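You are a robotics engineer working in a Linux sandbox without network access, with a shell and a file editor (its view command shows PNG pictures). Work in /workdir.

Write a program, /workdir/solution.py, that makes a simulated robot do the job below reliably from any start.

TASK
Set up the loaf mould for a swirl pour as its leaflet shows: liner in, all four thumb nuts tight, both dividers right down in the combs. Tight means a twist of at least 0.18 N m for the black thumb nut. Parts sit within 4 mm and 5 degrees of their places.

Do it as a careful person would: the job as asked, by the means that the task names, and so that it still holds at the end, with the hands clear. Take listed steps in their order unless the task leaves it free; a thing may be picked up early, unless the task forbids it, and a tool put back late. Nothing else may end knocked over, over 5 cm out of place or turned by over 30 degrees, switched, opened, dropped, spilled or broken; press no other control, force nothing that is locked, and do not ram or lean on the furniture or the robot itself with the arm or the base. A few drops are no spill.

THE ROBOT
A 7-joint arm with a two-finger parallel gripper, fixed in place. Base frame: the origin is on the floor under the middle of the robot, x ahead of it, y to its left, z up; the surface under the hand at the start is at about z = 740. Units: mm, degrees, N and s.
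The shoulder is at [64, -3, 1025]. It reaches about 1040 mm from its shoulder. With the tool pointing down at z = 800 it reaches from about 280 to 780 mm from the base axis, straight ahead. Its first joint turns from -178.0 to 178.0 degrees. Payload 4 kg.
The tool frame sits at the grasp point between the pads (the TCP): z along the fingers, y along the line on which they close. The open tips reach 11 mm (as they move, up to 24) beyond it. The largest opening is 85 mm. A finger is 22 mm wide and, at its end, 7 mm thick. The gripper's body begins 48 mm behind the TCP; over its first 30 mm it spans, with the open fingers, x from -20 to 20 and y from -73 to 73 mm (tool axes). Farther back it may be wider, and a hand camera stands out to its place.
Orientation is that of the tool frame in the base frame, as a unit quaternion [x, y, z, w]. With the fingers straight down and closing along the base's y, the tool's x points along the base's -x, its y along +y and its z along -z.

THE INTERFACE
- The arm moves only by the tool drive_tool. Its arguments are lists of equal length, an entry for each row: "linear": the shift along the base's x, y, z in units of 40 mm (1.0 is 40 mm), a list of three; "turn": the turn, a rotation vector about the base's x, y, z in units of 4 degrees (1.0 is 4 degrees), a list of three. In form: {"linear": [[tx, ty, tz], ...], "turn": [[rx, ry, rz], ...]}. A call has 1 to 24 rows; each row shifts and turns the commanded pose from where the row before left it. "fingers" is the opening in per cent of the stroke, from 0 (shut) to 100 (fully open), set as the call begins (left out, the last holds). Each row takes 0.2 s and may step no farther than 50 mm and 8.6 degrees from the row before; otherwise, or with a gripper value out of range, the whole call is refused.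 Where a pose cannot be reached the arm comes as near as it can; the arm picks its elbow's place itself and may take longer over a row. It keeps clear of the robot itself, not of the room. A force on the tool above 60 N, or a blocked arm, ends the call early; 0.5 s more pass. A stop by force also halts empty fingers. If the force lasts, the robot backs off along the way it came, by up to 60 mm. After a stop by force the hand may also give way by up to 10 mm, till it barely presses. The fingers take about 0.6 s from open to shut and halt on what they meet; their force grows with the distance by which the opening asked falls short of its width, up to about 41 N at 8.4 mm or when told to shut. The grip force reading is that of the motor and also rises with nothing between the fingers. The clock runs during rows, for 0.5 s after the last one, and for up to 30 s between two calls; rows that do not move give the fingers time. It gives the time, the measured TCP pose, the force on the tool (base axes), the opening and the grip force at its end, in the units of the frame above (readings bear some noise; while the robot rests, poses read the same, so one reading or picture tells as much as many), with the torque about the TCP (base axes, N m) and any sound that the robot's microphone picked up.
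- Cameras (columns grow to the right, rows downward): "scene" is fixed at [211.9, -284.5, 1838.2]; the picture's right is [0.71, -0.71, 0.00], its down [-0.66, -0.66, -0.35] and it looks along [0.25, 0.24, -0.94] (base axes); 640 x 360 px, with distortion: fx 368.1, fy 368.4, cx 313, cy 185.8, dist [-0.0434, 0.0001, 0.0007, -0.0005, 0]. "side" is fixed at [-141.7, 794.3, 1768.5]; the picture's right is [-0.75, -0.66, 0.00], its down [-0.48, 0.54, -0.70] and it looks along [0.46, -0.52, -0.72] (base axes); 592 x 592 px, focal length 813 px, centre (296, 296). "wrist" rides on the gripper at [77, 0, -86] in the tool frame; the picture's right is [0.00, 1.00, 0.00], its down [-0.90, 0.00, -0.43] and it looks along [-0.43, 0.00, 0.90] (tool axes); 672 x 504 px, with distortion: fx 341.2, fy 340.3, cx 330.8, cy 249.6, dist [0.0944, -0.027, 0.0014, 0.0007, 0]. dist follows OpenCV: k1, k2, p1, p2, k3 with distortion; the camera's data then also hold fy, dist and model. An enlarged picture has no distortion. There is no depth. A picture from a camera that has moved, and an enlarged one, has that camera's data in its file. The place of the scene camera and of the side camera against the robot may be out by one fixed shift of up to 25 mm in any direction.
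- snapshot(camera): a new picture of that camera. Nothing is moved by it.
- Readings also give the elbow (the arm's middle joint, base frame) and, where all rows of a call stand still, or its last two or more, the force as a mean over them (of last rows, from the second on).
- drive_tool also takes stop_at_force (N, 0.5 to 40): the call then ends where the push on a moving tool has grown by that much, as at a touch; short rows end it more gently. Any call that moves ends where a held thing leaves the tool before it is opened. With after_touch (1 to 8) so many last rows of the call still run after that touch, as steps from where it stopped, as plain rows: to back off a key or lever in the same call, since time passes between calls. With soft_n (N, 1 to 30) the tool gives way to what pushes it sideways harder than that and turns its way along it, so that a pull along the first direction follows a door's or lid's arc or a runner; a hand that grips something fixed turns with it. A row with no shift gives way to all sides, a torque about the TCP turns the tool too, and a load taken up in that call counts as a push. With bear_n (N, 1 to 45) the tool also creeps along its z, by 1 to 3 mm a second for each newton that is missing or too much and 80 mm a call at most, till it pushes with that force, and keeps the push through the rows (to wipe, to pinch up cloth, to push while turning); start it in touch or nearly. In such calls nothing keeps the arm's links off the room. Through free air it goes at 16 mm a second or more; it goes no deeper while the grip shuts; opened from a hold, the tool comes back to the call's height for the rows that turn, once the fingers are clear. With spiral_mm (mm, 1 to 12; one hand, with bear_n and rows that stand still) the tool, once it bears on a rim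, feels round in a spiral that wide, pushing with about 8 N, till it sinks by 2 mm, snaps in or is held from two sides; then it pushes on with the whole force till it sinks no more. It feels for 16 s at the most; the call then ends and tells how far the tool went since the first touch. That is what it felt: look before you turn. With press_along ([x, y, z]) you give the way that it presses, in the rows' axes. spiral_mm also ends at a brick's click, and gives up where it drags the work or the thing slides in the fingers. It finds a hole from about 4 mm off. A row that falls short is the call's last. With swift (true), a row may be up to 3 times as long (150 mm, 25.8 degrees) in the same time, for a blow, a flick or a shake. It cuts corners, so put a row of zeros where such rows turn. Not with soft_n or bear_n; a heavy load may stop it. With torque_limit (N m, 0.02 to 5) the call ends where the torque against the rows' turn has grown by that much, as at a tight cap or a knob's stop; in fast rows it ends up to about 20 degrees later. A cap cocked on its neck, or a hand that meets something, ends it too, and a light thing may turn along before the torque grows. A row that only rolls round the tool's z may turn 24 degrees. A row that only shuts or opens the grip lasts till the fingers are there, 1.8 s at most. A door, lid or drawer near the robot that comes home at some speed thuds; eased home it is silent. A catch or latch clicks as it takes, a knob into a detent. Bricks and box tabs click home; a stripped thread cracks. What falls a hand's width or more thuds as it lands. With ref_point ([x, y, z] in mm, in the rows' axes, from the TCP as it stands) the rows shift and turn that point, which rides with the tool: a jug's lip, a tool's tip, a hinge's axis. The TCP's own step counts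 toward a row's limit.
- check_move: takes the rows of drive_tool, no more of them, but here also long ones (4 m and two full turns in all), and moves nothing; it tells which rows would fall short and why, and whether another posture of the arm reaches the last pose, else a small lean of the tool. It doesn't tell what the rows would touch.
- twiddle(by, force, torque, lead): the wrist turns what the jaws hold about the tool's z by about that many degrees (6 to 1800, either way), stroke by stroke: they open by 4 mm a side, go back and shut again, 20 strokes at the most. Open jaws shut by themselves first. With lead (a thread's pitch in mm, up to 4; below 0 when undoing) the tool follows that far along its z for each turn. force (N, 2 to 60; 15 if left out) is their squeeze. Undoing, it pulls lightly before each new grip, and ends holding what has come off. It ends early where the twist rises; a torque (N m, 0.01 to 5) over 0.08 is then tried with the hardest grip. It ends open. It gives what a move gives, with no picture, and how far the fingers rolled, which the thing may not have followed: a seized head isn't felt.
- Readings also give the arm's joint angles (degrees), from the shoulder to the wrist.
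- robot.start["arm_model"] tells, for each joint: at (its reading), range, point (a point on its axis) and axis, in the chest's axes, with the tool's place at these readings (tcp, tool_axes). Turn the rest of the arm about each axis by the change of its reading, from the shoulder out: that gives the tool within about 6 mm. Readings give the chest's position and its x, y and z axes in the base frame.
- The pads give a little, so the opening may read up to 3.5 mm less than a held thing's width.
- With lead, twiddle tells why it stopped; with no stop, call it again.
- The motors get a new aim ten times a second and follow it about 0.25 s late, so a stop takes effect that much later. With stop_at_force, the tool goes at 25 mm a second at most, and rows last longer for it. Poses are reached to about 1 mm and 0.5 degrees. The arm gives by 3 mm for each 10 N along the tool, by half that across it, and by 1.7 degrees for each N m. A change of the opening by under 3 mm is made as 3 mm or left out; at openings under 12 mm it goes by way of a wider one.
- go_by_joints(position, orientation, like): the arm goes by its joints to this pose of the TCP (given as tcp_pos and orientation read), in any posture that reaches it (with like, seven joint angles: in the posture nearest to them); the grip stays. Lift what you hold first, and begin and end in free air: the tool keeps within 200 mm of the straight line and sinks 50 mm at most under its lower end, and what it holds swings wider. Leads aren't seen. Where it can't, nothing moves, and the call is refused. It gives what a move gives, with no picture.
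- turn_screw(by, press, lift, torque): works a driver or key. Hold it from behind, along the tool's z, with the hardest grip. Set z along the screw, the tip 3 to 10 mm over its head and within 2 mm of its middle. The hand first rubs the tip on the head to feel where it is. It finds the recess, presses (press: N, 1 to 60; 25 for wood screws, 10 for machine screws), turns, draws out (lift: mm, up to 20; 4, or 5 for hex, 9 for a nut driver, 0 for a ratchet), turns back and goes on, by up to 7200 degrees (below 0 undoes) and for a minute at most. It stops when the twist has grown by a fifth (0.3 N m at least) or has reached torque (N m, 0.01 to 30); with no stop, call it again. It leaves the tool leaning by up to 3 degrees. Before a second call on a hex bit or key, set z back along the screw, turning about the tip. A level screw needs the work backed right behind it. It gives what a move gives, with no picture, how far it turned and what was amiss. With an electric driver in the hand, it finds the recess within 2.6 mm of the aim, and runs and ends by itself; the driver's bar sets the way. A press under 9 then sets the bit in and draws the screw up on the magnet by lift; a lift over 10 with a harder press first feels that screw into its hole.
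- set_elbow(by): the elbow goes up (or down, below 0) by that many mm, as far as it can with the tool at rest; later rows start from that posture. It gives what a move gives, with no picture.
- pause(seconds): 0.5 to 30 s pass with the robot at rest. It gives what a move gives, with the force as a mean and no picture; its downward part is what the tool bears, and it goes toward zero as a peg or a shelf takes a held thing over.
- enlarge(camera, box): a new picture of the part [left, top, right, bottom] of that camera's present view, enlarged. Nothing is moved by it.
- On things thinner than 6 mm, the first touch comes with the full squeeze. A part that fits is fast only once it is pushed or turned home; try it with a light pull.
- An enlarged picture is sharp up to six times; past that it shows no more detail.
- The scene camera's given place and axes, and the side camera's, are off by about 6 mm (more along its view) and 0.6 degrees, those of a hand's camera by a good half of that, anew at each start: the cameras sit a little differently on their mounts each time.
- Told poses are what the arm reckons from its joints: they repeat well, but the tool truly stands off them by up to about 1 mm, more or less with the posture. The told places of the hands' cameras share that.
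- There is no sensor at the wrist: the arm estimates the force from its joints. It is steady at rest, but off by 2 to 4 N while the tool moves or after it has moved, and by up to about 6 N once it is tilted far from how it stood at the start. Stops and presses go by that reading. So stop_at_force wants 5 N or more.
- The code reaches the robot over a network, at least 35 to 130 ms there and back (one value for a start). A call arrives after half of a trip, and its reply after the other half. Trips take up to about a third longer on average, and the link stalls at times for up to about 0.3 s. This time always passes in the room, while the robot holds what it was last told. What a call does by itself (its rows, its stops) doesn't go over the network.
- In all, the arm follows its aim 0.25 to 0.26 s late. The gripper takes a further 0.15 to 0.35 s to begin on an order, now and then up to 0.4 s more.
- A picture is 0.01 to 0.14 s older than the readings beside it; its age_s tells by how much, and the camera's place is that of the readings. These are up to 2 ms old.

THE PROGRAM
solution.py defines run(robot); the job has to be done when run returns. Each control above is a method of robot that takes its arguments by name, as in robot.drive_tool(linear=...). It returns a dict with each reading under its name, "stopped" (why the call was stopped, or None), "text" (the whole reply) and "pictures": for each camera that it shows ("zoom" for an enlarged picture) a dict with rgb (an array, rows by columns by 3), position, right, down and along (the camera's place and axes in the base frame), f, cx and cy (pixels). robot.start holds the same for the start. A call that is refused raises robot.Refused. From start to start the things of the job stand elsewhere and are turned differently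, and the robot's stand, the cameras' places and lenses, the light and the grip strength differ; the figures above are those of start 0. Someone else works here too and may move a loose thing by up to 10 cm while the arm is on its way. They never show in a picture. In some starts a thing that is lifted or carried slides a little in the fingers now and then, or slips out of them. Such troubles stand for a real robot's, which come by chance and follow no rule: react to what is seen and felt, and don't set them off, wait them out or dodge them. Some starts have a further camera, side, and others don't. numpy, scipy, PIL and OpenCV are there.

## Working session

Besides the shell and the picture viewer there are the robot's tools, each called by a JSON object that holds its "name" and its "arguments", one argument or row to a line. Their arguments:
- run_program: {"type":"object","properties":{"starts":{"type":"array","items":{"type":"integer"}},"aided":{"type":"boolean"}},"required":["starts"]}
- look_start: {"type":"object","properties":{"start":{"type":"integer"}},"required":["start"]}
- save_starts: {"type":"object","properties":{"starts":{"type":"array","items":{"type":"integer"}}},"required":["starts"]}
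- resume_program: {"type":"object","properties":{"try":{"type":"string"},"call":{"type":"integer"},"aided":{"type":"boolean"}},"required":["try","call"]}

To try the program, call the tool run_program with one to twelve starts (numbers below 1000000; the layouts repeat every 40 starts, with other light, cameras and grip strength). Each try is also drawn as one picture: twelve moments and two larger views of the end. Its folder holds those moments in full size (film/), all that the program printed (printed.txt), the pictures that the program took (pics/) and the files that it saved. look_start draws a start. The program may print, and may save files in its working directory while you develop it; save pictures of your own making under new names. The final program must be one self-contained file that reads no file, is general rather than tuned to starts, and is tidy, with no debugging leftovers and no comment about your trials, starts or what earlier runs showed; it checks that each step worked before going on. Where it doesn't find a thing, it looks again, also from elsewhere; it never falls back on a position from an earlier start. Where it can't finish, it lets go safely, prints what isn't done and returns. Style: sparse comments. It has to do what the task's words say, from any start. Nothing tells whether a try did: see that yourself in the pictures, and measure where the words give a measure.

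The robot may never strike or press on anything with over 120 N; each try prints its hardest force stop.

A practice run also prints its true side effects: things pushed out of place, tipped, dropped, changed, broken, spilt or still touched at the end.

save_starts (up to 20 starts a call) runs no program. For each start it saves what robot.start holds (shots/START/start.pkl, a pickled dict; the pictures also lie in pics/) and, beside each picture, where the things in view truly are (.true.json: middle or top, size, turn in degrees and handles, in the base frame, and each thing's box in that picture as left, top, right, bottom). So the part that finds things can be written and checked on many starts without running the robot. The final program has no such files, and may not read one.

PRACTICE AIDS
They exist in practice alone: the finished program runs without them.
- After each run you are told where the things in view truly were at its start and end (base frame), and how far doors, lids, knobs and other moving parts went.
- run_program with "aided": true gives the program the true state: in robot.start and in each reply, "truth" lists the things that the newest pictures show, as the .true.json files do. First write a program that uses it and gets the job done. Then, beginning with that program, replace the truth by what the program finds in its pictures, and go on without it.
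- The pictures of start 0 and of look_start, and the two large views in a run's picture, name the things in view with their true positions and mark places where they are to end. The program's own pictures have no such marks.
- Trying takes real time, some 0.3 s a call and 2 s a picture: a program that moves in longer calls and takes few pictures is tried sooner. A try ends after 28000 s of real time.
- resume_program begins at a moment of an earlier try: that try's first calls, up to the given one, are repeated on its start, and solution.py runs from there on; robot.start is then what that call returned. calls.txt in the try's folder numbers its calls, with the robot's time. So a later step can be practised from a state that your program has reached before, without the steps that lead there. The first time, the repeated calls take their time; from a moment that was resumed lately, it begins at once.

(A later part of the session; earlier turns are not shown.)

```bash
cd /workdir && cat src/ee_rescue.py
```

```text
# ---------------------------------------------------------------- parts that have fallen or lie awkwardly

BACK = 60
PAD = np.array([(x, 0, -z) for x in range(-10, 11, 2) for z in range(1, 36, 2)])
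PINCHES = {LONG: [(box((-145, 145), (-6, 6), (-77, 0)), axis) for axis in (1, 2)],
           SHORT: [(SHORT.boxes[0], axis) for axis in range(3)],
           LINER: [(box((-113, 113), (s * 29.3, s * 38.5), (-14, 0)), 1) for s in (-1, 1)]
           + [(box((s * 113.3, s * 122.5), (-29, 29), (-14, 0)), 0) for s in (-1, 1)]
           + [(box((-116.5, 116.5), (-32.5, 32.5), (-73, -3)), 1)]
           + [(box((s * 105, s * 120), (-32.5, 32.5), (-73, 0)), 2) for s in (-1, 1)],
           COMB: [(box((-26, 26), (-40, 11), (-8, 0)), axis) for axis in (1, 2)] + [(COMB.boxes[0], 2)]
           + [(box((s * 26, s * 72), (-11, 11), (-14, 0)), 1) for s in (-1, 1)],
           DIVIDER: [(DIVIDER.boxes[0], 1)]}
# The turns in which a part stays put on the table, each with a cost for the risk that it topples.
RESTS = {LONG: [(SAME, 2), (rx(90), 0), (rx(-90), 0), (ry(90), 8), (ry(-90), 8), (ry(180), 2)],
         SHORT: [(SAME, 1), (rx(90), 0), (rx(-90), 0), (ry(90), 1), (ry(-90), 1), (ry(180), 1)],
         LINER: [(SAME, 0), (rx(85.1), 0), (rx(-85.1), 0), (ry(85.1), 3), (ry(-85.1), 3)],
         COMB: [(SAME, 0), (rx(-90), 1), (ry(90), 6), (ry(-90), 6), (ry(180), 0)],
         DIVIDER: []}


def swept_hand(width):
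    """The hand open on its way in, and all but shut on this width."""
    coming = np.concatenate([hand_boxes(opening_for(width)), HOUSINGS])
    coming[:, 0, 2] -= BACK
    return np.concatenate([coming, hand_boxes(width + 3)[2:]])


def any_grasps(shape):
    """(grasp, width, cost) for the ways to pinch the part; small pads far from its middle cost most."""
    for (lo, hi), axis in PINCHES[shape]:
        y, width = np.eye(3)[axis], (hi - lo)[axis]
        hand = swept_hand(width)
        for z in [s * e for e in np.delete(np.eye(3), axis, 0) for s in (-1, 1)]:
            face = frame((lo + hi + z * (hi - lo)) / 2)
            face[:3, :3] = np.c_[np.cross(y, z), y, z]
            length, _, deep = abs((hi - lo) @ face[:3, :3])
            places = np.linspace(-1, 1, 2 * int(np.sqrt(length) / 2.5) + 1) * max(length / 2 - 10, 0) * (length > 25)
            for x, depth, pitch, flip in itertools.product(set(places), {min(d, deep - 1.5) for d in (8, 12, 22)},
                                                           range(-60, 61, 15), (0, 180)):
                grasp = face @ grasp_at(x, 0, width, depth, pitch, flip)
                pad = apply(grasp, PAD + (0, 0, tip_reach(width)))
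                pad = pad[((pad > lo) & (pad < hi)).all(1)]
                if len(pad) > 12 and clearance((grasp, hand), (SAME, shape.boxes)) > 1:
                    yield grasp, width, (norm(pad.mean(0) - shape.middle[:3, 3]) + 40) / np.sqrt(4 * len(pad))


class Rescue:
    """Gets a part into its usual grasp from wherever it lies, if need be by setting it down better in between."""

    def __init__(self, job, shape, place):
        self.job, self.arm, self.shape, self.place = job, job.arm, shape, place
        self.spots, self.failed = [], []
        self.sides = shape.flips[:2 if shape in (LONG, SHORT, DIVIDER) else 1]
        self.usual = [(side, *option) for side in self.sides for option in job.usual_grasps(shape, place)]
        options = [(side @ grasp, WAYS[shape].width, cost / 300) for side, cost, _, grasp in self.usual]
        self.grasps, self.widths, self.costs = (np.array(column) for column in zip(*options, *any_grasps(shape)))

    def solids(self):
        return self.job.solids() + [(T, shape.boxes, 0) for shape, T in self.job.loose]

    def things(self):
        return self.job.furniture() + self.solids() + [(frame(p), ANY_NUT) for p in self.spots]

    def floor(self, *poses):
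        parts = self.job.loose + [(self.shape, T) for T in poses]
        return max([CLEAR_Z] + [apply(T, corners(shape.boxes))[:, 2].max() + 25 for shape, T in parts])

    def possible(self, shape, poses):
        """Which poses leave the part in front of the leaflets and out of the table, the mould and its like."""
        job = self.job
        (table, leaflets, _, *boards), plate = job.furniture(), (job.base, BASE.boxes[:-len(RODS)])
        ok = (inv(leaflets[0]) @ poses @ shape.middle)[:, 2, 3] > 0
        for thing in [table, *boards, plate, *job.solids()[1:], *[(T, s.boxes) for s, T in job.loose if s is shape]]:
            ok[ok] = clearance((poses[ok], shape.boxes), thing) > -5
        return ok

    def missing(self, shape):
        return WAYS[shape].count - sum(s is shape for s, _ in self.job.placed + self.job.loose)

    def admit(self, shape, guesses, views):
        """Enters the parts that show at any of these poses in the stock."""
        solids = self.solids() + self.job.furniture()[3:]
        for fit in sorted((fit_any_way(shape, T, views, solids) for T in guesses), key=lambda fit: -fit.worth):
            if fit.share > .6: log('     cand', shape.name, f'{fit.worth:.0f} {fit.share:.2f}/{fit.seen}', p6(fit.T @ shape.middle))
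            if (self.missing(shape) and fit.share > 0.58 and fit.worth > 45 and self.possible(shape, fit.T[None])[0]
                    and hue_share(shape, fit.T, views, solids) > 0.6):
                log('  stock', shape.name, f'{fit.worth:.0f} {fit.share:.2f}/{fit.seen}', p6(fit.T @ shape.middle), held_truth(self.job, fit.T, shape))
                self.job.loose.append((shape, fit.T))

    def take_stock(self, y):
        """Finds the mould and the loose parts in this stretch of the table, any way up."""
        job, arm, views = self.job, self.arm, []
        stands = [(-110, aside, 22) for aside in (-130, 0, 130)] + [(40, aside, 10) for aside in (130, 0, -130)]
        arm.open_to(85)
        for x, aside, pitch in stands:
            job.carry(arm.drawn_in(pointing_down((job.base[0, 3] + x, y + aside, 1060), 0, pitch)), self.floor())
            views.append(arm.look())
        if not job.check_mould(views):
            job.find_mould()
        pickle.dump(dict(shape=self.shape.name, c=np.array([job.base[0, 3], y]), views=[v.n for v in views], truth=arm.robot.truth, base=job.base, boards={s.name: T for s, T in job.boards.items()}, place=self.place, placed=[(s.name, T) for s, T in job.placed]), open(f'drop{_N[0]:04d}.pkl', 'wb'))
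        self.sort_out(views, np.array([job.base[0, 3], y]))

    def sort_out(self, views, centre):
        job = self.job
        job.loose = []
        homes = {LEFT: job.boards[RACK][1, 3], RIGHT: job.boards[BOARD][1, 3]}
        kinds = [shape for shape, way in WAYS.items() if shape is self.shape or abs(homes[way.side] - centre[1]) < 330]
        self.admit(self.shape, [job.base @ shift(0, 0, z) @ self.place for z in (0, 8, 20, 40)], views)
        for shape in filter(self.missing, kinds):
            found = search(shape, views, job.top - 20 + BOARD.size[2] + shape.size[2], centre, 330,
                           np.arange(0, 360 / len(WAYS[shape].turns), 1.5), 3)
            self.admit(shape, [T for score, T in found if score > 0.3], views)
        region = shift(*centre, job.top - 20), np.array([box((-260, 260), (-330, 330), (-4, 300))])
        for shape in kinds:
            before = np.inf
            while 0 < self.missing(shape) < before:
                before = self.missing(shape)
                self.admit(shape, search_any_way(shape, views, region, self.solids() + job.furniture()[3:],
                                                 lambda poses: self.possible(shape, poses)), views)
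        self.spots = [p for p in dark_spots(views, centre, 330) if not within(p, self.solids(), 12)]
        log('  spots', *self.spots)

    def room(self, hands, widths):
        """How far the hand keeps off everything in each of these poses, and on its way there; negative out of reach."""
        arm, (table, *others) = self.arm, self.things()
        hovers, room = hands @ shift(0, 0, -BACK), np.full(len(hands), -9.0)
        ok = slant(hands) < 95
        for poses in (hands, hovers, shift(0, 0, 60) @ hands, arm.drawn_in(shift(0, 0, 220) @ hands)):
            ok[ok] = arm.reaches(poses[ok]) if ok.any() else []
        room[ok] = 6
        for width in set(widths):
            for thing in [table] + others:
                for poses, boxes in ((hands, swept_hand(width)), (shift(0, 0, 45) @ hovers, swept_hand(85))):
                    some = (room > 0) & (widths == width)
                    room[some] = np.minimum(room[some], clearance((poses[some], boxes), thing))
        return room

    def cost_at(self, T):
        """What the lack of room costs for each grasp on the part at T."""
        room = self.room(T @ self.grasps, self.widths)
        return np.where(room > 0.3, 4 / np.maximum(room, 0.3), np.inf)

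    def rests(self):
        """(pose, risk) for each way that the part can be set down: before the mould, behind it and on the board."""
        job, shape, things = self.job, self.shape, self.things()[1:]
        if shape is DIVIDER:
            for y, lean, flip in itertools.product((47.5, 97.5), (-1, 1), shape.flips):
                T = job.boards[RACK] @ shift(0, y + 2.9 * lean, 0.5) @ rx(20 * lean) @ shift(0, 0, shape.size[2]) @ flip
                if min(clearance((T, shape.boxes), thing) for thing in self.solids()) > 10:
                    yield T, 0
        front = min(apply(T, corners(board.boxes))[:, 0].min() for board, T in job.boards.items())
        things.append((shift(front - 10, 0, 0) @ ry(90), SLAB))
        table = at(job.base, (*job.base[:2, 3], job.top - 20))[:3, 3]
        areas = [[table + (s * x, y, 0) for x in range(100, 170, 10) for y in range(-90, 91, 30)] for s in (-1, 1)]
        areas.append([job.boards[BOARD][:3, 3] + (x, y, 0) for x in range(-90, 91, 30) for y in range(-30, 61, 30)])
        for (turn, risk), yaw, area in itertools.product(RESTS[shape], range(0, 360, 30), areas):
            T = rz(yaw_of(job.base) + yaw) @ turn @ inv(shape.middle)
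            poses = np.array([frame(p - (0, 0, apply(T, corners(shape.boxes))[:, 2].min())) @ T for p in area])
            room = np.min([clearance((shift(0, 0, 9 * (area is areas[2])) @ poses, shape.boxes), thing)
                           for thing in things if area is not areas[2] or thing[0] is not job.boards[BOARD]], 0)
            extent = abs(apply(inv(job.boards[BOARD]) @ poses[room.argmax()], corners(shape.boxes))[:, :2]).max(0)
            if room.max() > 10 and (area is not areas[2] or (extent < (155, 120)).all()):
                yield poses[room.argmax()], risk + 40 / room.max() + 2 * (area is areas[2])

    def plan(self, T):
        """The best grasp (its number) at T, and the rests with what is still to do from each; None if there is none."""
        here, usual = self.costs + self.cost_at(T), len(self.usual)
        for hand in self.failed:
            here[norm((T @ self.grasps - hand)[:, :3, 3]) < 25] += 20
        onward, rests = np.where(np.arange(len(here)) < usual, 0, np.inf), []
        if here[:usual].min() > 12 and here[usual:].min(initial=np.inf) < np.inf:
            rests = list(self.rests())
            costs = np.array([self.cost_at(pose) for pose, _ in rests]).reshape(len(rests), len(here))
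            for _ in range(4):
                to_go = [risk for _, risk in rests] + (self.costs + costs + onward).min(1)
                onward[usual:] = (costs + to_go[:, None] + 6).min(0, initial=np.inf)[usual:]
            rests = [(cost, pose) for cost, (pose, _) in zip(to_go, rests) if cost < np.inf]
        best = (here + onward).argmin()
        log('  plan', (here < np.inf).sum(), 'of', len(here), 'rests', len(rests), 'best', best, f'usual {best < usual} {here[best]:.1f}+{onward[best]:.1f} w{self.widths[best]} slant {slant(T @ self.grasps[best]):.0f}', p6(inv(self.shape.middle) @ self.grasps[best]))
        return (best, rests) if (here + onward)[best] < np.inf else None

    def look_closer(self, T, hand):
        """The part's pose as seen on the way in to this pose of the hand; None if it is not there."""
        job, arm, hover = self.job, self.arm, hand @ shift(0, 0, -BACK)
        job.carry(hover, self.floor(T))
        arm.open_to(85)
        stands, views = np.array([hover @ shift(0, side, -15) for side in (-35, 35)]), []
        for stand in [*stands[self.room(stands, np.full(2, 85)) > 3], hover]:
            arm.go(stand)
            views.append(arm.look())
        fit = fit_any_way(self.shape, T, views, self.solids() + job.furniture()[3:], (2, 2, 2, 1, 1, 1))
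        log('closer', len(views), p6(inv(T @ self.shape.middle) @ fit.T @ self.shape.middle), [round(f.worth) for f in DBG], f'{fit.share:.2f}/{fit.seen}', held_truth(job, fit.T, self.shape))
        draw(fit, f'c{_N[0]}', 1)
        return fit.T if fit.share > 0.5 else None

    def in_hand(self, views):
        """Measures how the part sits in the fingers."""
        job = self.job
        fits = [Fit([(self.shape.wire, job.grip)], shift(x, 0, z) @ ry(pitch), [view.from_hand() for view in views],
                    (2, .3, 2, .5, 3, .5))
                for x, z in [(0, 0)] + ring(6, 4) for pitch in (0, -3, 3, -7, 7, -12, 12, -18, 18, -26, 26)]
        fit = max(fits, key=lambda fit: fit.worth - 0.3 * (norm(fit.T[:3, 3]) + tilt_of(fit.T)))
        log('in hand', p6(fit.T), f'{fit.share:.2f}/{fit.seen}', held_truth(job, self.arm.pose @ fit.T @ job.grip))
        draw(fit, f'i{_N[0]}', 1)
        if fit.share > 0.5:
            job.grip = fit.T @ job.grip

    def set_down(self, rests, width):
        """Sets the held part down on the best of the rests that the hand can get to; gives its pose, or None."""
        job, arm = self.job, self.arm
        poses = np.array([pose for _, pose in rests])
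        for _ in range(3):
            room = self.room(poses @ inv(job.grip), np.full(len(poses), width))
            costs = np.where(room > 0, [cost for cost, _ in rests] + 4 / np.maximum(room, 0.3), np.inf)
            if costs.min() == np.inf:
                break
            T, views = poses[costs.argmin()], []
            log('rest', p6(T @ self.shape.middle), f'{costs.min():.1f} room {room[costs.argmin()]:.1f} slant {slant(T @ inv(job.grip)):.0f}')
            job.carry(shift(0, 0, 60) @ T @ inv(job.grip), self.floor())
            for height in (60, 25):
                arm.go(shift(0, 0, height) @ T @ inv(job.grip), stop_at_force=10)
                views.append(arm.look())
            self.in_hand(views)
            hand = T @ inv(job.grip)
            if self.room(hand[None], np.array([width]))[0] > -2:
                arm.go(shift(0, 0, 8) @ hand, stop_at_force=10)
                arm.go(shift(0, 0, -8) @ hand, stop_at_force=6, step=2)
                log('down', p6(inv(T) @ arm.pose @ job.grip))
                job.let_go(opening_for(width))
                arm.go(hand @ shift(0, 0, -BACK))
                return T
        job.put_back()
        return None

    def choose(self, y):
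        """Takes stock till a part of the kind can be taken or is in place, strays first; gives its pose and plan."""
        job, shape, seen = self.job, self.shape, False
        for y in (y, WAYS[shape].side, job.base[1, 3], LEFT + RIGHT - WAYS[shape].side):
            self.take_stock(y)
            stock, parts = job.loose, [T for s, T in job.loose if s is shape]
            if any(job.accept(shape, T @ side, self.place) for T in parts for side in self.sides):
                return None, None
            parts.sort(key=lambda T: (abs(T[2, 2]) > 0.995 and not job.in_mould(T[:3, 3]), -(T @ shape.middle)[2, 3]))
            for T in parts:
                job.loose = [part for part in stock if part[1] is not T]
                seen, plan = True, self.plan(T)
                if plan:
                    return T, plan
            job.loose = stock
        raise Trouble(f'the {shape.name} lies where the hand cannot take it' if seen else f'no {shape.name} in sight')

    def fetch(self, y):
        """Gives the part's place as it is held, or None if it has fallen right into that place."""
        job, arm, shape, T = self.job, self.arm, self.shape, None
        for _ in range(12):
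            plan = T is not None and self.plan(T)
            if not plan:
                T, plan = self.choose(y)
                if T is None:
                    return None
            (best, rests), y = plan, T[1, 3]
            grasp, width = self.grasps[best], self.widths[best]
            seen = self.look_closer(T, T @ grasp)
            if seen is not None and (norm(((seen - T) @ grasp)[:3, 3]) > 8 or norm(turn_of(seen @ inv(T))) > 8):
                T = seen
            elif seen is None or not job.close_on(shape, seen, grasp, width):
                self.failed.append(T @ grasp)
                job.loose, T = job.loose + [(shape, T)], None
            elif best < len(self.usual):
                _, _, turn, grasp = self.usual[best]
                job.grip, goal = inv(grasp), self.place @ rz(turn)
                job.carry(job.over(goal), self.floor())
                return goal
            else:
                T = self.set_down(rests, width)
                y = arm.pose[1, 3]
        raise Trouble(f'could not take the {shape.name}')
```

```bash
cd /workdir && cat src/e_job.py
```

```text
# ---------------------------------------------------------------- the mould

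CLEAR_Z = 885.0
LEFT, MIDDLE, RIGHT = 260, -60, -390
ON_TABLE = (3, 3, .3, .05, .05, 1)


def opening_for(width):
    return min(width + 13, 85)


def grasp_at(x, y, width, depth, pitch, flip):
    """The hand over a top face with its fingertips this deep below it."""
    lean = np.radians(abs(pitch))
    height = tip_reach(width) * np.cos(lean) + 11 * np.sin(lean) - depth
    return shift(0, y, 0) @ rz(flip) @ pointing_down((x, 0, height), 0, pitch)


class Way:
    """How a kind of part is taken and set in.

    Heights are over its seat: it meets the mould at `entry`, is safely in under `engaged` and is let go at `drop`.
    `slides` are the (x, z, pitch) that it may slip by in the jaws; `ledge` is how far aside it can be rested.
    """

    def __init__(self, side, count, point, width, depth, slides, entry, engaged, drop=0, ledge=0,
                 pitches=(0,), turns=(0, 180)):
        self.side, self.count, self.width, self.depth, self.slides = side, count, width, depth, slides
        self.entry, self.engaged, self.drop, self.ledge, self.turns = entry, engaged, drop, ledge, turns
        self.grasps = [grasp_at(*point, width, depth, pitch, flip) for pitch in pitches for flip in (0, 180)]


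ALONG, ROUGH = np.arange(-12, 12.1, 0.5), ((0, -3, 3, -6, 6), (0, -4, -8), (0, -5, 5))
WAYS = {LONG: Way(LEFT, 2, (45, 0), 12, 20, (np.arange(-8.4, 8.5, 1.2), [0], [0]),
                  entry=8, engaged=5.5, ledge=22, turns=(0,)),
        SHORT: Way(LEFT, 2, (-5, 0), 12, 20, (ALONG, range(-16, 17), np.r_[-24:-10, -10:10:0.5, 10:25]),
                   entry=69, engaged=62),
        LINER: Way(RIGHT, 1, (40, 33.9), 9.2, 11, ROUGH, entry=69, engaged=55, drop=9),
        COMB: Way(RIGHT, 2, (0, -14.5), 51, 11, ROUGH,
                  entry=28, engaged=2, turns=(0,), pitches=(0, -10, 10, -20, 20, -30, 30, 40, 48)),
        # Let go early, as deeper down the opening fingers would push the other divider over.
        DIVIDER: Way(LEFT, 2, (45, 0), 3, 15, (ALONG, range(-2, 3), np.arange(-2, 2.1, 0.5)),
                     entry=79, engaged=14, drop=12, ledge=10)}


class Job:
    def __init__(self, robot):
        self.arm = Arm(robot)
        self.base, self.top, self.placed = None, TABLE_Z + 20, []
        self.held, self.grip, self.source = None, SAME, None
        self.boards, self.loose = {}, []

    def mould(self):
        return [(BASE, SAME)] + self.placed

    def solids(self):
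        return [(self.base @ rel, shape.boxes, 0.0) for shape, rel in self.mould()]

    def in_mould(self, point):
        return (abs(apply(inv(self.base), point)[:2]) < (165, 75)).all()

    def travel(self, T):
        """Up, across and down; with small things or none in the hand, across by the joints."""
        arm = self.arm
        askew = abs(arm.reply['joint angles'][2]) > 15 and self.held in (None, NUT)
        if askew or norm((T - arm.pose)[:2, 3]) > 15 or norm(turn_of(T @ inv(arm.pose))) > 20:
            z = CLEAR_Z + (75 if self.held in (None, NUT) else max(self.held.size[2], 25))
            z += 40 * (max(slant(arm.pose), slant(T)) > 34)
            up, over = [arm.eased(at(P, (*P[:2, 3], max(P[2, 3], z)))) for P in (arm.pose, T)]
            if self.held not in (None, NUT):
                return arm.go(up, over, T)
            if norm((up - arm.pose)[:3, 3]) > 5:
                arm.go(up)
            arm.swing(over)
        if norm((T - arm.pose)[:3, 3]) > 2 or norm(turn_of(T @ inv(arm.pose))) > 2:
            arm.go(T)

    def overlook(self, y, count=2):
        views = []
        for x, aside, pitch in ((560, 30, 22), (380, -30, 18), (420, 30, 0), (490, -50, 24))[:count]:
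            self.travel(self.arm.drawn_in(pointing_down((x, y + aside, 1090), 0, pitch)))
            views.append(self.arm.look())
        return views

    def survey(self):
        """Finds the bare base and calibrates the hand camera on it."""
        arm = self.arm
        for x, aside in ((440, 0), (400, 80), (480, -80)):
            self.travel(pointing_down((x, MIDDLE + aside, 1150), 0, 25.5))
            views = [arm.look()]
            _, base = search(BASE, views, self.top, (500, MIDDLE), 250, np.arange(0, 180, 1.5), 1)[0]
            fit = Fit([(BASE, SAME)], base, views, (5, 5, 5, .3, .3, 2))
            log('base', pf(fit))
            if fit.share < 0.4:
                continue
            for y, z, yaw, pitch in ((70, 200, 90, 0), (0, 150, 90, 30), (110, 200, 0, 0), (-110, 200, 0, 0),
                                     (0, 150, -90, 30), (-70, 200, -90, 0)):
                self.travel(arm.drawn_in(pointing_down(fit.T[:3, 3] + (0, y, z), yaw, pitch)))
                views.append(arm.look())
            mend, base, share = calibrate(views, fit.T)
            log('cal', p6(mend), pz(base), share)
            if share > 0.75:
                arm.mend, self.base, self.top = mend, base, base[2, 3]
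                self.boards = {shape: self.find_board(shape, y) for shape, y in ((BOARD, RIGHT), (RACK, LEFT))}
                return
        raise Trouble('the base is not in sight')

    def check_mould(self, views, others=()):
        """Takes the mould's pose afresh; False if it is not about where it was."""
        for count, widths, least in ((None, WIDTHS, 0.4), (None, (20, 12) + WIDTHS, 0.4), (1, WIDTHS, 0.55)):
            fit = Fit(self.mould()[:count], level(self.base, self.top), views, ON_TABLE,
                      [*others, *self.solids()[1:]] if count else others, widths)
            log('  mould', p6(inv(self.base) @ fit.T), f'{fit.share:.2f}/{fit.seen}')
            draw(fit, f'm{_N[0]}')
            if fit.share > least:
                self.base = fit.T
                return True
        return False

    def find_mould(self):
        for count in (2, 4):
            views = self.overlook(self.base[1, 3], count)
            yaws = yaw_of(self.base) + np.arange(-60, 60, 1.5)
            known = self.base
            for _, self.base in search(BASE, views, self.top, known[:2, 3], 160, yaws, 2):
                if self.check_mould(views):
                    return
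            self.base = known
        raise Trouble('the mould is not in sight')

    def review(self):
        """Measures the base and its parts afresh, as they shift within their play; gives the parts that are amiss."""
        for _ in range(2):
            views = []
            for end in sorted((-1, 1), key=lambda end: -end * apply(inv(self.base), self.arm.pose[:3, 3])[0]):
                stand = apply(self.base, (125 * end, 20 * end, 200)) - (32, 0, 0)
                self.travel(self.arm.drawn_in(pointing_down(stand, 0, 25.5)))
                views.append(self.arm.look())
            fit = Fit([(BASE, SAME)], level(self.base, self.top), views, ON_TABLE, self.solids()[1:], (10,) + WIDTHS)
            log('review', p6(inv(self.base) @ fit.T), f'{fit.share:.2f}/{fit.seen}', base_truth(self, fit.T))
            draw(fit, f'r{_N[0]}')
            if fit.share > 0.5:
                break
            self.find_mould()
        else:
            return [(BASE, SAME)]
        poses, self.base, amiss = self.solids(), fit.T, []
        for k, (shape, rel) in enumerate(self.placed):
            fits = [Fit([(shape, SAME)], poses[k + 1][0] @ shift(0, y, 0), views, (1, 1, .3, .2, .2, .3),
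                        poses[:k + 1] + poses[k + 2:]) for y in ((0, -3, 3) if shape is DIVIDER else (0,))]
            fit = max(fits, key=lambda fit: fit.worth + 5 * (fit is fits[0]))
            log('  again', shape.name, (inv(self.base) @ fit.T - rel)[:3, 3], f'{fit.share:.2f}/{fit.seen}', held_truth(self, fit.T, shape), [round(f.worth) for f in fits])
            if fit.share > 0.4:
                self.placed[k] = shape, level(inv(self.base) @ fit.T, rel[2, 3])
            lean = abs((self.placed[k][1] - self.slot(np.sign(rel[1, 3])))[1, 3]) if shape is DIVIDER else 0
            if shape is DIVIDER: log('  lean', lean)
            if fit.share <= 0.4 and fit.seen > 30 or lean > 1.3:
                amiss.append((shape, rel))
        return amiss

    def nudge(self, place):
        """Pushes a long wall that leans out of its groove upright."""
        log('NUDGE')
        arm = self.arm
        against = min((self.base @ place @ grasp_at(0, -18, 0, 12, 0, flip) for flip in (0, 180)), key=self.strain)
        beside = frame(-17 * (self.base @ place)[:3, 1]) @ against
        self.travel(shift(0, 0, 50) @ beside)
        arm.open_to(0)
        arm.go(beside, against, stop_at_force=8, step=4)
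        arm.go(at(beside, (*beside[:2, 3], arm.pose[2, 3])), shift(0, 0, 50) @ beside)

    def straighten(self, place):
        """Lifts a divider that leans in its slots till it hangs straight, with the thin ends of the fingers alone."""
        log('STRAIGHTEN')
        arm = self.arm
        hand = min((self.base @ place @ grasp_at(0, 0, 3, 5, 0, flip) for flip in (0, 180)), key=self.strain)
        self.travel(shift(0, 0, 20) @ hand)
        arm.open_to(15)
        arm.go(hand, stop_at_force=8, step=4)
        if not arm.stopped:
            arm.open_to(0)
            arm.go(shift(0, 0, 15) @ hand, step=3)
            arm.go(shift(0, 0, 3) @ hand, stop_at_force=8, step=3)
            arm.open_to(13)
        arm.rise(30)

    def true_up(self):
        """Sets long walls and dividers that lean upright; gives the names of the parts still amiss."""
        amiss = self.review()
        for _ in range(2):
            leaning = [(shape, rel) for shape, rel in amiss if shape in (LONG, DIVIDER)]
            for shape, rel in leaning:
                if shape is LONG:
                    self.nudge(rel)
                else:
                    self.straighten(self.slot(np.sign(rel[1, 3])))
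                self.arm.open_to(85)
            if leaning:
                amiss = self.review()
        return [shape.name for shape, _ in amiss]

    def find_board(self, shape, y):
        for count in (2, 4):
            views = self.overlook(y, count)
            _, T = search(shape, views, self.top - 20 + shape.size[2], (500, y), 220, np.arange(-45, 45, 1.5), 1)[0]
            fit = Fit([(shape, SAME)], T, views, (3, 3, .3, .1, .1, 2), self.solids())
            log('board', shape.name, pf(fit))
            if fit.share > 0.35:
                return fit.T
        raise Trouble(f'the {shape.name} is not in sight')

    def bounds(self):
        """The table, the plane that the leaflets stand behind and the room's wall, each with its z into the open."""
        rack, board = (self.boards[shape][:3, 3] for shape in (RACK, BOARD))
        return [shift(0, 0, self.top - 20), frame((rack + board) / 2 + (200, 0, 0)) @ ry(-66),
                frame(board - (0, 285, 0)) @ rx(-90)]

    def furniture(self):
        return [(T, SLAB, 0) for T in self.bounds()] + [(T, shape.boxes, 0) for shape, T in self.boards.items()]

    def find(self, shape):
        """The pose of an upright loose part, or None; of those that show about equally well, the nearest."""
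        way = WAYS[shape]
        views, found = self.overlook(way.side), []
        for score, T in search(shape, views, self.top - 20 + BOARD.size[2] + shape.size[2], (520, way.side), 290,
                               np.arange(0, 360 / len(way.turns), 1.5), 5):
            fit = Fit([(shape, SAME)], T, views, (3, 3, .7, .3, .3, 1.5), self.solids())
            log('  cand', shape.name, f'{score:.2f}', pf(fit))
            if fit.share > 0.5 and score * fit.share > 0.3 and not self.in_mould(T[:3, 3]):
                found.append((score * fit.share ** 3, fit.T))
        good = [T for worth, T in found if worth > 0.7 * max(f[0] for f in found)]
        return min(good, key=lambda T: norm(T[:3, 3] - self.arm.shoulder), default=None)

    def strain(self, hand):
        """How much this pose twists the wrist; infinite if the arm cannot work there."""
        arm = self.arm
        return abs(arm.posture(hand)[6]) if arm.reaches(hand) and arm.reaches(shift(0, 0, 40) @ hand) else np.inf

    def usual_grasps(self, shape, place):
        """For each usual grasp, its cost at the place and the part's turn there."""
        way, goal = WAYS[shape], self.base @ place
        return [(*min((self.strain(goal @ rz(turn) @ grasp) + 30 * slant(grasp), turn) for turn in way.turns), grasp)
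                for grasp in way.grasps]

    def close_on(self, shape, T, grasp, width):
        arm, hover = self.arm, self.arm.pose
        arm.open_to(opening_for(width))
        arm.go(T @ grasp @ shift(0, 0, -WAYS[shape].depth - 10), T @ grasp, stop_at_force=10)
        if not arm.stopped and arm.shut_on(width):
            self.held, self.grip, self.source = shape, inv(grasp), arm.pose
            arm.rise(30)
            return True
        self.let_go(opening_for(width))
        arm.go(hover)
        return False

    def take(self, shape, T, place):
        """Takes an upright part; gives its place as it is held, or None."""
        arm, way = self.arm, WAYS[shape]
        cost, turn, grasp = min(((cost + self.strain(T @ grasp), turn, grasp)
                                 for cost, turn, grasp in self.usual_grasps(shape, place)), key=lambda o: o[0])
        if cost == np.inf:
            return None
        self.travel(arm.drawn_in(shift(0, 0, 70) @ T @ grasp))
        fit = Fit([(shape, SAME)], T, [arm.look()], (3, 3, .3, .2, .2, 1), self.solids(), (10, 4, 2, 1.5))
        log('hover', shape.name, pf(fit))
        draw(fit, f'f{_N[0]}')
        return place @ rz(turn) if fit.share > 0.5 and self.close_on(shape, fit.T, grasp, way.width) else None

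    def let_go(self, opening):
        self.arm.open_to(opening)
        self.held = None
        self.arm.go(self.arm.pose @ shift(0, 0, -30), step=12)

    def carry(self, T, floor=CLEAR_Z):
        """Up, round by the joints and down, with the hand and its load over the floor and off the leaflets."""
        arm = self.arm
        points = corners(np.concatenate([hand_boxes(85), HOUSINGS]))
        if self.held:
            points = np.concatenate([points, apply(self.grip, corners(self.held.boxes))])

        def aloft(P):
            for plane in [shift(0, 0, floor - 10)] + self.bounds()[1:]:
                P = frame(plane[:3, 2] * max(10 - apply(inv(plane) @ P, points)[:, 2].min(), 0)) @ P
            return arm.drawn_in(P)

        first, last = (arm.posture(aloft(P)) for P in (arm.pose, T))
        arc = np.linspace(first, last, int(abs(last - first).max() / 7) + 2)
        arm.go(*[aloft(arm.pose_at(joints)) for joints in arc], step=30)
        if abs(arm.reply['joint angles'][2]) > 15 and not self.held:
            arm.swing(aloft(T))
        arm.go(T, step=20)
        log('carried', p6(inv(T) @ arm.pose), arm.posture(T).round(), arm.reply['joint angles'])

    def put_back(self):
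        """Lowers the held part to where it came from and lets it settle between the fingers."""
        self.carry(shift(0, 0, 60) @ self.source)
        self.arm.go(shift(0, 0, -5) @ self.source, stop_at_force=10, step=4)
        self.arm.open_to(self.arm.gap + 4)
        self.let_go(self.arm.gap + 9)

    def withdraw(self):
        """Puts back what the hand still holds and takes the hand clear."""
        try:
            if self.held:
                self.put_back()
        except Slipped:
            print('The part in the hand slipped out.')
        self.arm.rise(max(1000 - self.arm.pose[2, 3], 0))

    def sight_slab(self):
        """The fit in the hand of a thin part, whose edges stand out by staying put while the hand moves."""
        arm, wire = self.arm, self.held.wire
        views, stand = [arm.look()], arm.pose
        for side in (-1, 1):
            arm.go(stand @ shift(7 * side, 3 * side, 0), stop_at_force=10)
            views.append(arm.look())
        seen = [view.from_hand() for view in views]
        slid = slide_of(wire, self.grip, seen, WAYS[self.held].slides)
        return Fit([(wire, SAME)], slid, seen, (.5, .1, .2, .1, .2, .3), widths=NARROW), views

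    def sight_outline(self):
        """The fit in the hand of a part whose top face shows well."""
        way, group, view = WAYS[self.held], [(self.held, SAME)], self.arm.look()
        sigma, widths = ((1, .3, .1, .1, .05, .3), NARROW) if way.ledge else ((1, .3, .7, 1, 1.5, .3), WIDTHS)
        fits = [Fit(group, self.grip @ shift(x, 0, z) @ ry(pitch), [view.from_hand()], sigma, (), widths)
                for x, z, pitch in itertools.product(*way.slides)]
        best = max(fits, key=lambda fit: fit.worth - 0.3 * norm((fit.T - self.grip)[:3, 3]))
        return best if way.ledge else Fit(group, best.T, [view.from_hand()], sigma), [view]

    def size_up(self):
        """Looks how the part sits in the fingers and where the mould is; False if the mould has been moved."""
        shape, slab = self.held, self.held in (SHORT, DIVIDER)
        part, views = self.sight_slab() if slab else self.sight_outline()
        self.grip = part.T
        log('size', shape.name, 'grip', p6(rx(180) @ self.grip), f'{part.share:.2f}/{part.seen}', held_truth(self, self.arm.pose @ part.T))
        draw(part, f'h{_N[0]}')
        if part.share < 0.6 and shape is not LONG or slab and slant(self.grip) > 15:
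            raise Askew
        return self.check_mould(views, [(view.hand @ part.T, shape.boxes, 1) for view in views])

    def above(self, place, height):
        return self.base @ shift(0, 0, height) @ place @ inv(self.grip)

    def height(self, place):
        return (inv(self.base) @ self.arm.pose @ self.grip)[2, 3] - place[2, 3]

    def level_off(self, place):
        """Rests the held slab on the ledge beside its slot, which undoes any sag and tells how low it hangs."""
        arm, way = self.arm, WAYS[self.held]
        ledge = shift(0, -np.sign(place[1, 3]) * way.ledge, 0) @ place
        arm.go(self.above(ledge, self.height(place)))
        arm.go(self.above(ledge, way.entry - 10), stop_at_force=8, step=4)
        log('ledge', self.height(place) - way.entry)
        if arm.stopped:
            part = arm.pose @ self.grip
            part = part @ ry(np.degrees(np.arcsin(part[2, 0])))
            self.grip = inv(arm.pose) @ shift(0, 0, way.entry - self.height(place)) @ part
        arm.go(self.above(ledge, way.entry + 6))

    def hook_in(self, place):
        """Lowers one corner of the held part and slides it home, which leaves all the play to the other corners."""
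        (x, y, _), (length, width, depth) = np.sign(inv(self.grip)[:3, 3].round()), self.held.size
        if self.held is DIVIDER:
            corner, tilt = (x * length / 2, 0, 15 - depth), (0, 5 * x, 0)
            steps = ((-3, 4, 1), (-3, -15, 1), (2, -15, 1), (2.2, -15, .6), (2.4, -15, .2), (2.5, -15, -.2),
                     (.7, -20, 0))
        else:
            corner, tilt = (-x * (length / 2 - 6), -y * (width / 2 - 6), -depth), (8 * y, -2.3 * x, 0)
            steps = ((-3.5, 5, 1), (-3.5, -5, 1), (2, -5, 1), (2, -7, .5), (2, -10, 0), (0, -14, 0))
        outward, poses = np.sign(corner) * (1, 1, 0), []
        for out, z, share in steps:
            tipped = frame(corner + out * outward, np.multiply(tilt, share)) @ inv(frame(corner))
            poses.append(self.above(place @ tipped, WAYS[self.held].entry + z))
        self.arm.go(poses[0], step=4)
        self.arm.go(*poses[1:], step=2, stop_at_force=12)

    def over(self, place):
        return self.above(place, max(WAYS[self.held].entry + 45, ROD_TOP + 20 + self.held.size[2] - place[2, 3]))

    def set_in(self, place):
        arm, way, hooked = self.arm, WAYS[self.held], self.held in (LINER, DIVIDER)
        for _ in range(4):
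            self.travel(self.over(place))
            load = [(arm.pose @ self.grip, self.held.boxes, 4)]
            if not (self.check_mould([arm.look()], load) if way.ledge else self.size_up()):
                self.find_mould()
                continue
            if way.ledge:
                self.level_off(place)
            arm.go(self.above(place, way.entry + 6), stop_at_force=12)
            if not self.size_up():
                continue
            log('REL', p6(inv(self.base @ place) @ arm.pose @ self.grip))
            if hooked:
                self.hook_in(place)
            else:
                arm.go(self.above(place, way.entry + 4))
            if not arm.stopped:
                arm.go(self.above(place, way.drop or -2), stop_at_force=8, step=4)
            log('height', self.height(place))
            before = np.inf
            while not hooked and way.engaged < self.height(place) < before - 2:
                before = self.height(place)
                arm.bear(12, 3, spiral_mm=3 if before > way.entry - 3 else 2)
                log('height spiral', self.height(place))
            if self.height(place) < way.engaged:
                if self.height(place) > way.drop + 2:
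                    arm.bear(18, 20)
                    log('height push', self.height(place))
                return
            if self.held in (SHORT, LONG):
                break
        raise Askew

    def examine(self, shape, place):
        """The pose of a part that is about in its place, seen from two sides; None if it is not there."""
        arm, views = self.arm, []
        stand = at(arm.pose, (*arm.pose[:2, 3], self.top + place[2, 3] + 100))
        for side in (-65, 65):
            up = at(stand, (*arm.pose[:2, 3], stand[2, 3]))
            arm.go(arm.drawn_in(up), arm.drawn_in(stand @ shift(0, side, 0)), fingers=100)
            views.append(arm.look())
        if not self.check_mould(views, [(self.base @ place, shape.boxes, 1)]):
            return None
        fits = [Fit([(shape, SAME)], self.base @ shift(0, 0, z) @ place, views, (1.5, 1.5, 2, .7, .7, .5),
                    self.solids()) for z in (0, 5, 10, 20)]
        fit = max(fits, key=lambda f: round(f.share * 5))
        log('placed', shape.name, p6(inv(self.base @ place) @ fit.T), pf(fit), held_truth(self, fit.T, shape))
        draw(fit, f'p{_N[0]}')
        return fit.T if fit.share > 0.5 else None

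    def is_at(self, shape, T, place):
        play = (3, 5.5 if shape is DIVIDER else 3, 3)
        return any(norm((apply(inv(self.base @ place @ rz(turn)) @ T, shape.points) - shape.points) / play).max() < 1
                   for turn in WAYS[shape].turns)

    def accept(self, shape, T, place):
        """Counts the part as fitted if T is its place."""
        if not self.is_at(shape, T, place):
            return False
        self.placed.append((shape, level(inv(self.base) @ T, place[2, 3])))
        save(self, f'done{len(self.placed)}')
        return True

    def fit_part(self, shape, place):
        T, amiss = self.find(shape), WAYS[shape].side
        for _ in range(8):
            try:
                goal = None if T is None else self.take(shape, T, place)
                goal = Rescue(self, shape, place).fetch(amiss) if goal is None else goal
                if goal is None:
                    return
                save(self, f'held{len(self.placed)}')
                try:
                    self.set_in(goal)
                    self.let_go(opening_for(WAYS[shape].width))
                    T = self.examine(shape, goal)
                except Askew:
                    log('ASKEW')
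                    self.put_back()
                    T = None
                if T is not None and self.accept(shape, T, goal):
                    return
            except Slipped:
                log('SLIPPED', shape.name)
                self.held, T = None, None
                save(self, f'slip{_N[0]}')
                self.arm.pause(2)
            amiss = self.arm.pose[1, 3]
        raise Trouble(f'the {shape.name} does not stay in its place')

    def spanning(self, shape, local, near, z):
        """The level place whose x runs between the two points of the placed shapes that lie nearest to `near`."""
        points = np.concatenate([apply(rel, local) for s, rel in self.placed if s is shape])
        a, b = (points[norm(points[:, :2] - n).argmin()] for n in near)
        return shift(*(a + b)[:2] / 2, z) @ rz(np.degrees(np.arctan2(*(b - a)[1::-1])))

    def long_wall(self, side):
        self.fit_part(LONG, shift(0, side * WALL_Y, WALL_TOP) @ rz(90 + 90 * side))

    def short_wall(self, end):
        self.fit_part(SHORT, self.spanning(LONG, [(-DADO_X, 2, 0), (DADO_X, 2, 0)],
                                           [(end * DADO_X, -WALL_Y), (end * DADO_X, WALL_Y)], WALL_TOP))

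    def liner(self):
        self.fit_part(LINER, shift(0, 0, LINER.size[2]))

    def comb(self, end):
        self.fit_part(COMB, shift(end * (ROD_X + 0.2), 0, WALL_TOP + COMB.size[2]) @ rz(-90 * end))

    def slot(self, side):
        return self.spanning(COMB, [(-10, -28, 0), (10, -28, 0)], [(-107, 10 * side), (107, 10 * side)], DIVIDER_TOP)

    def divider(self, side):
        self.fit_part(DIVIDER, self.slot(side))
```

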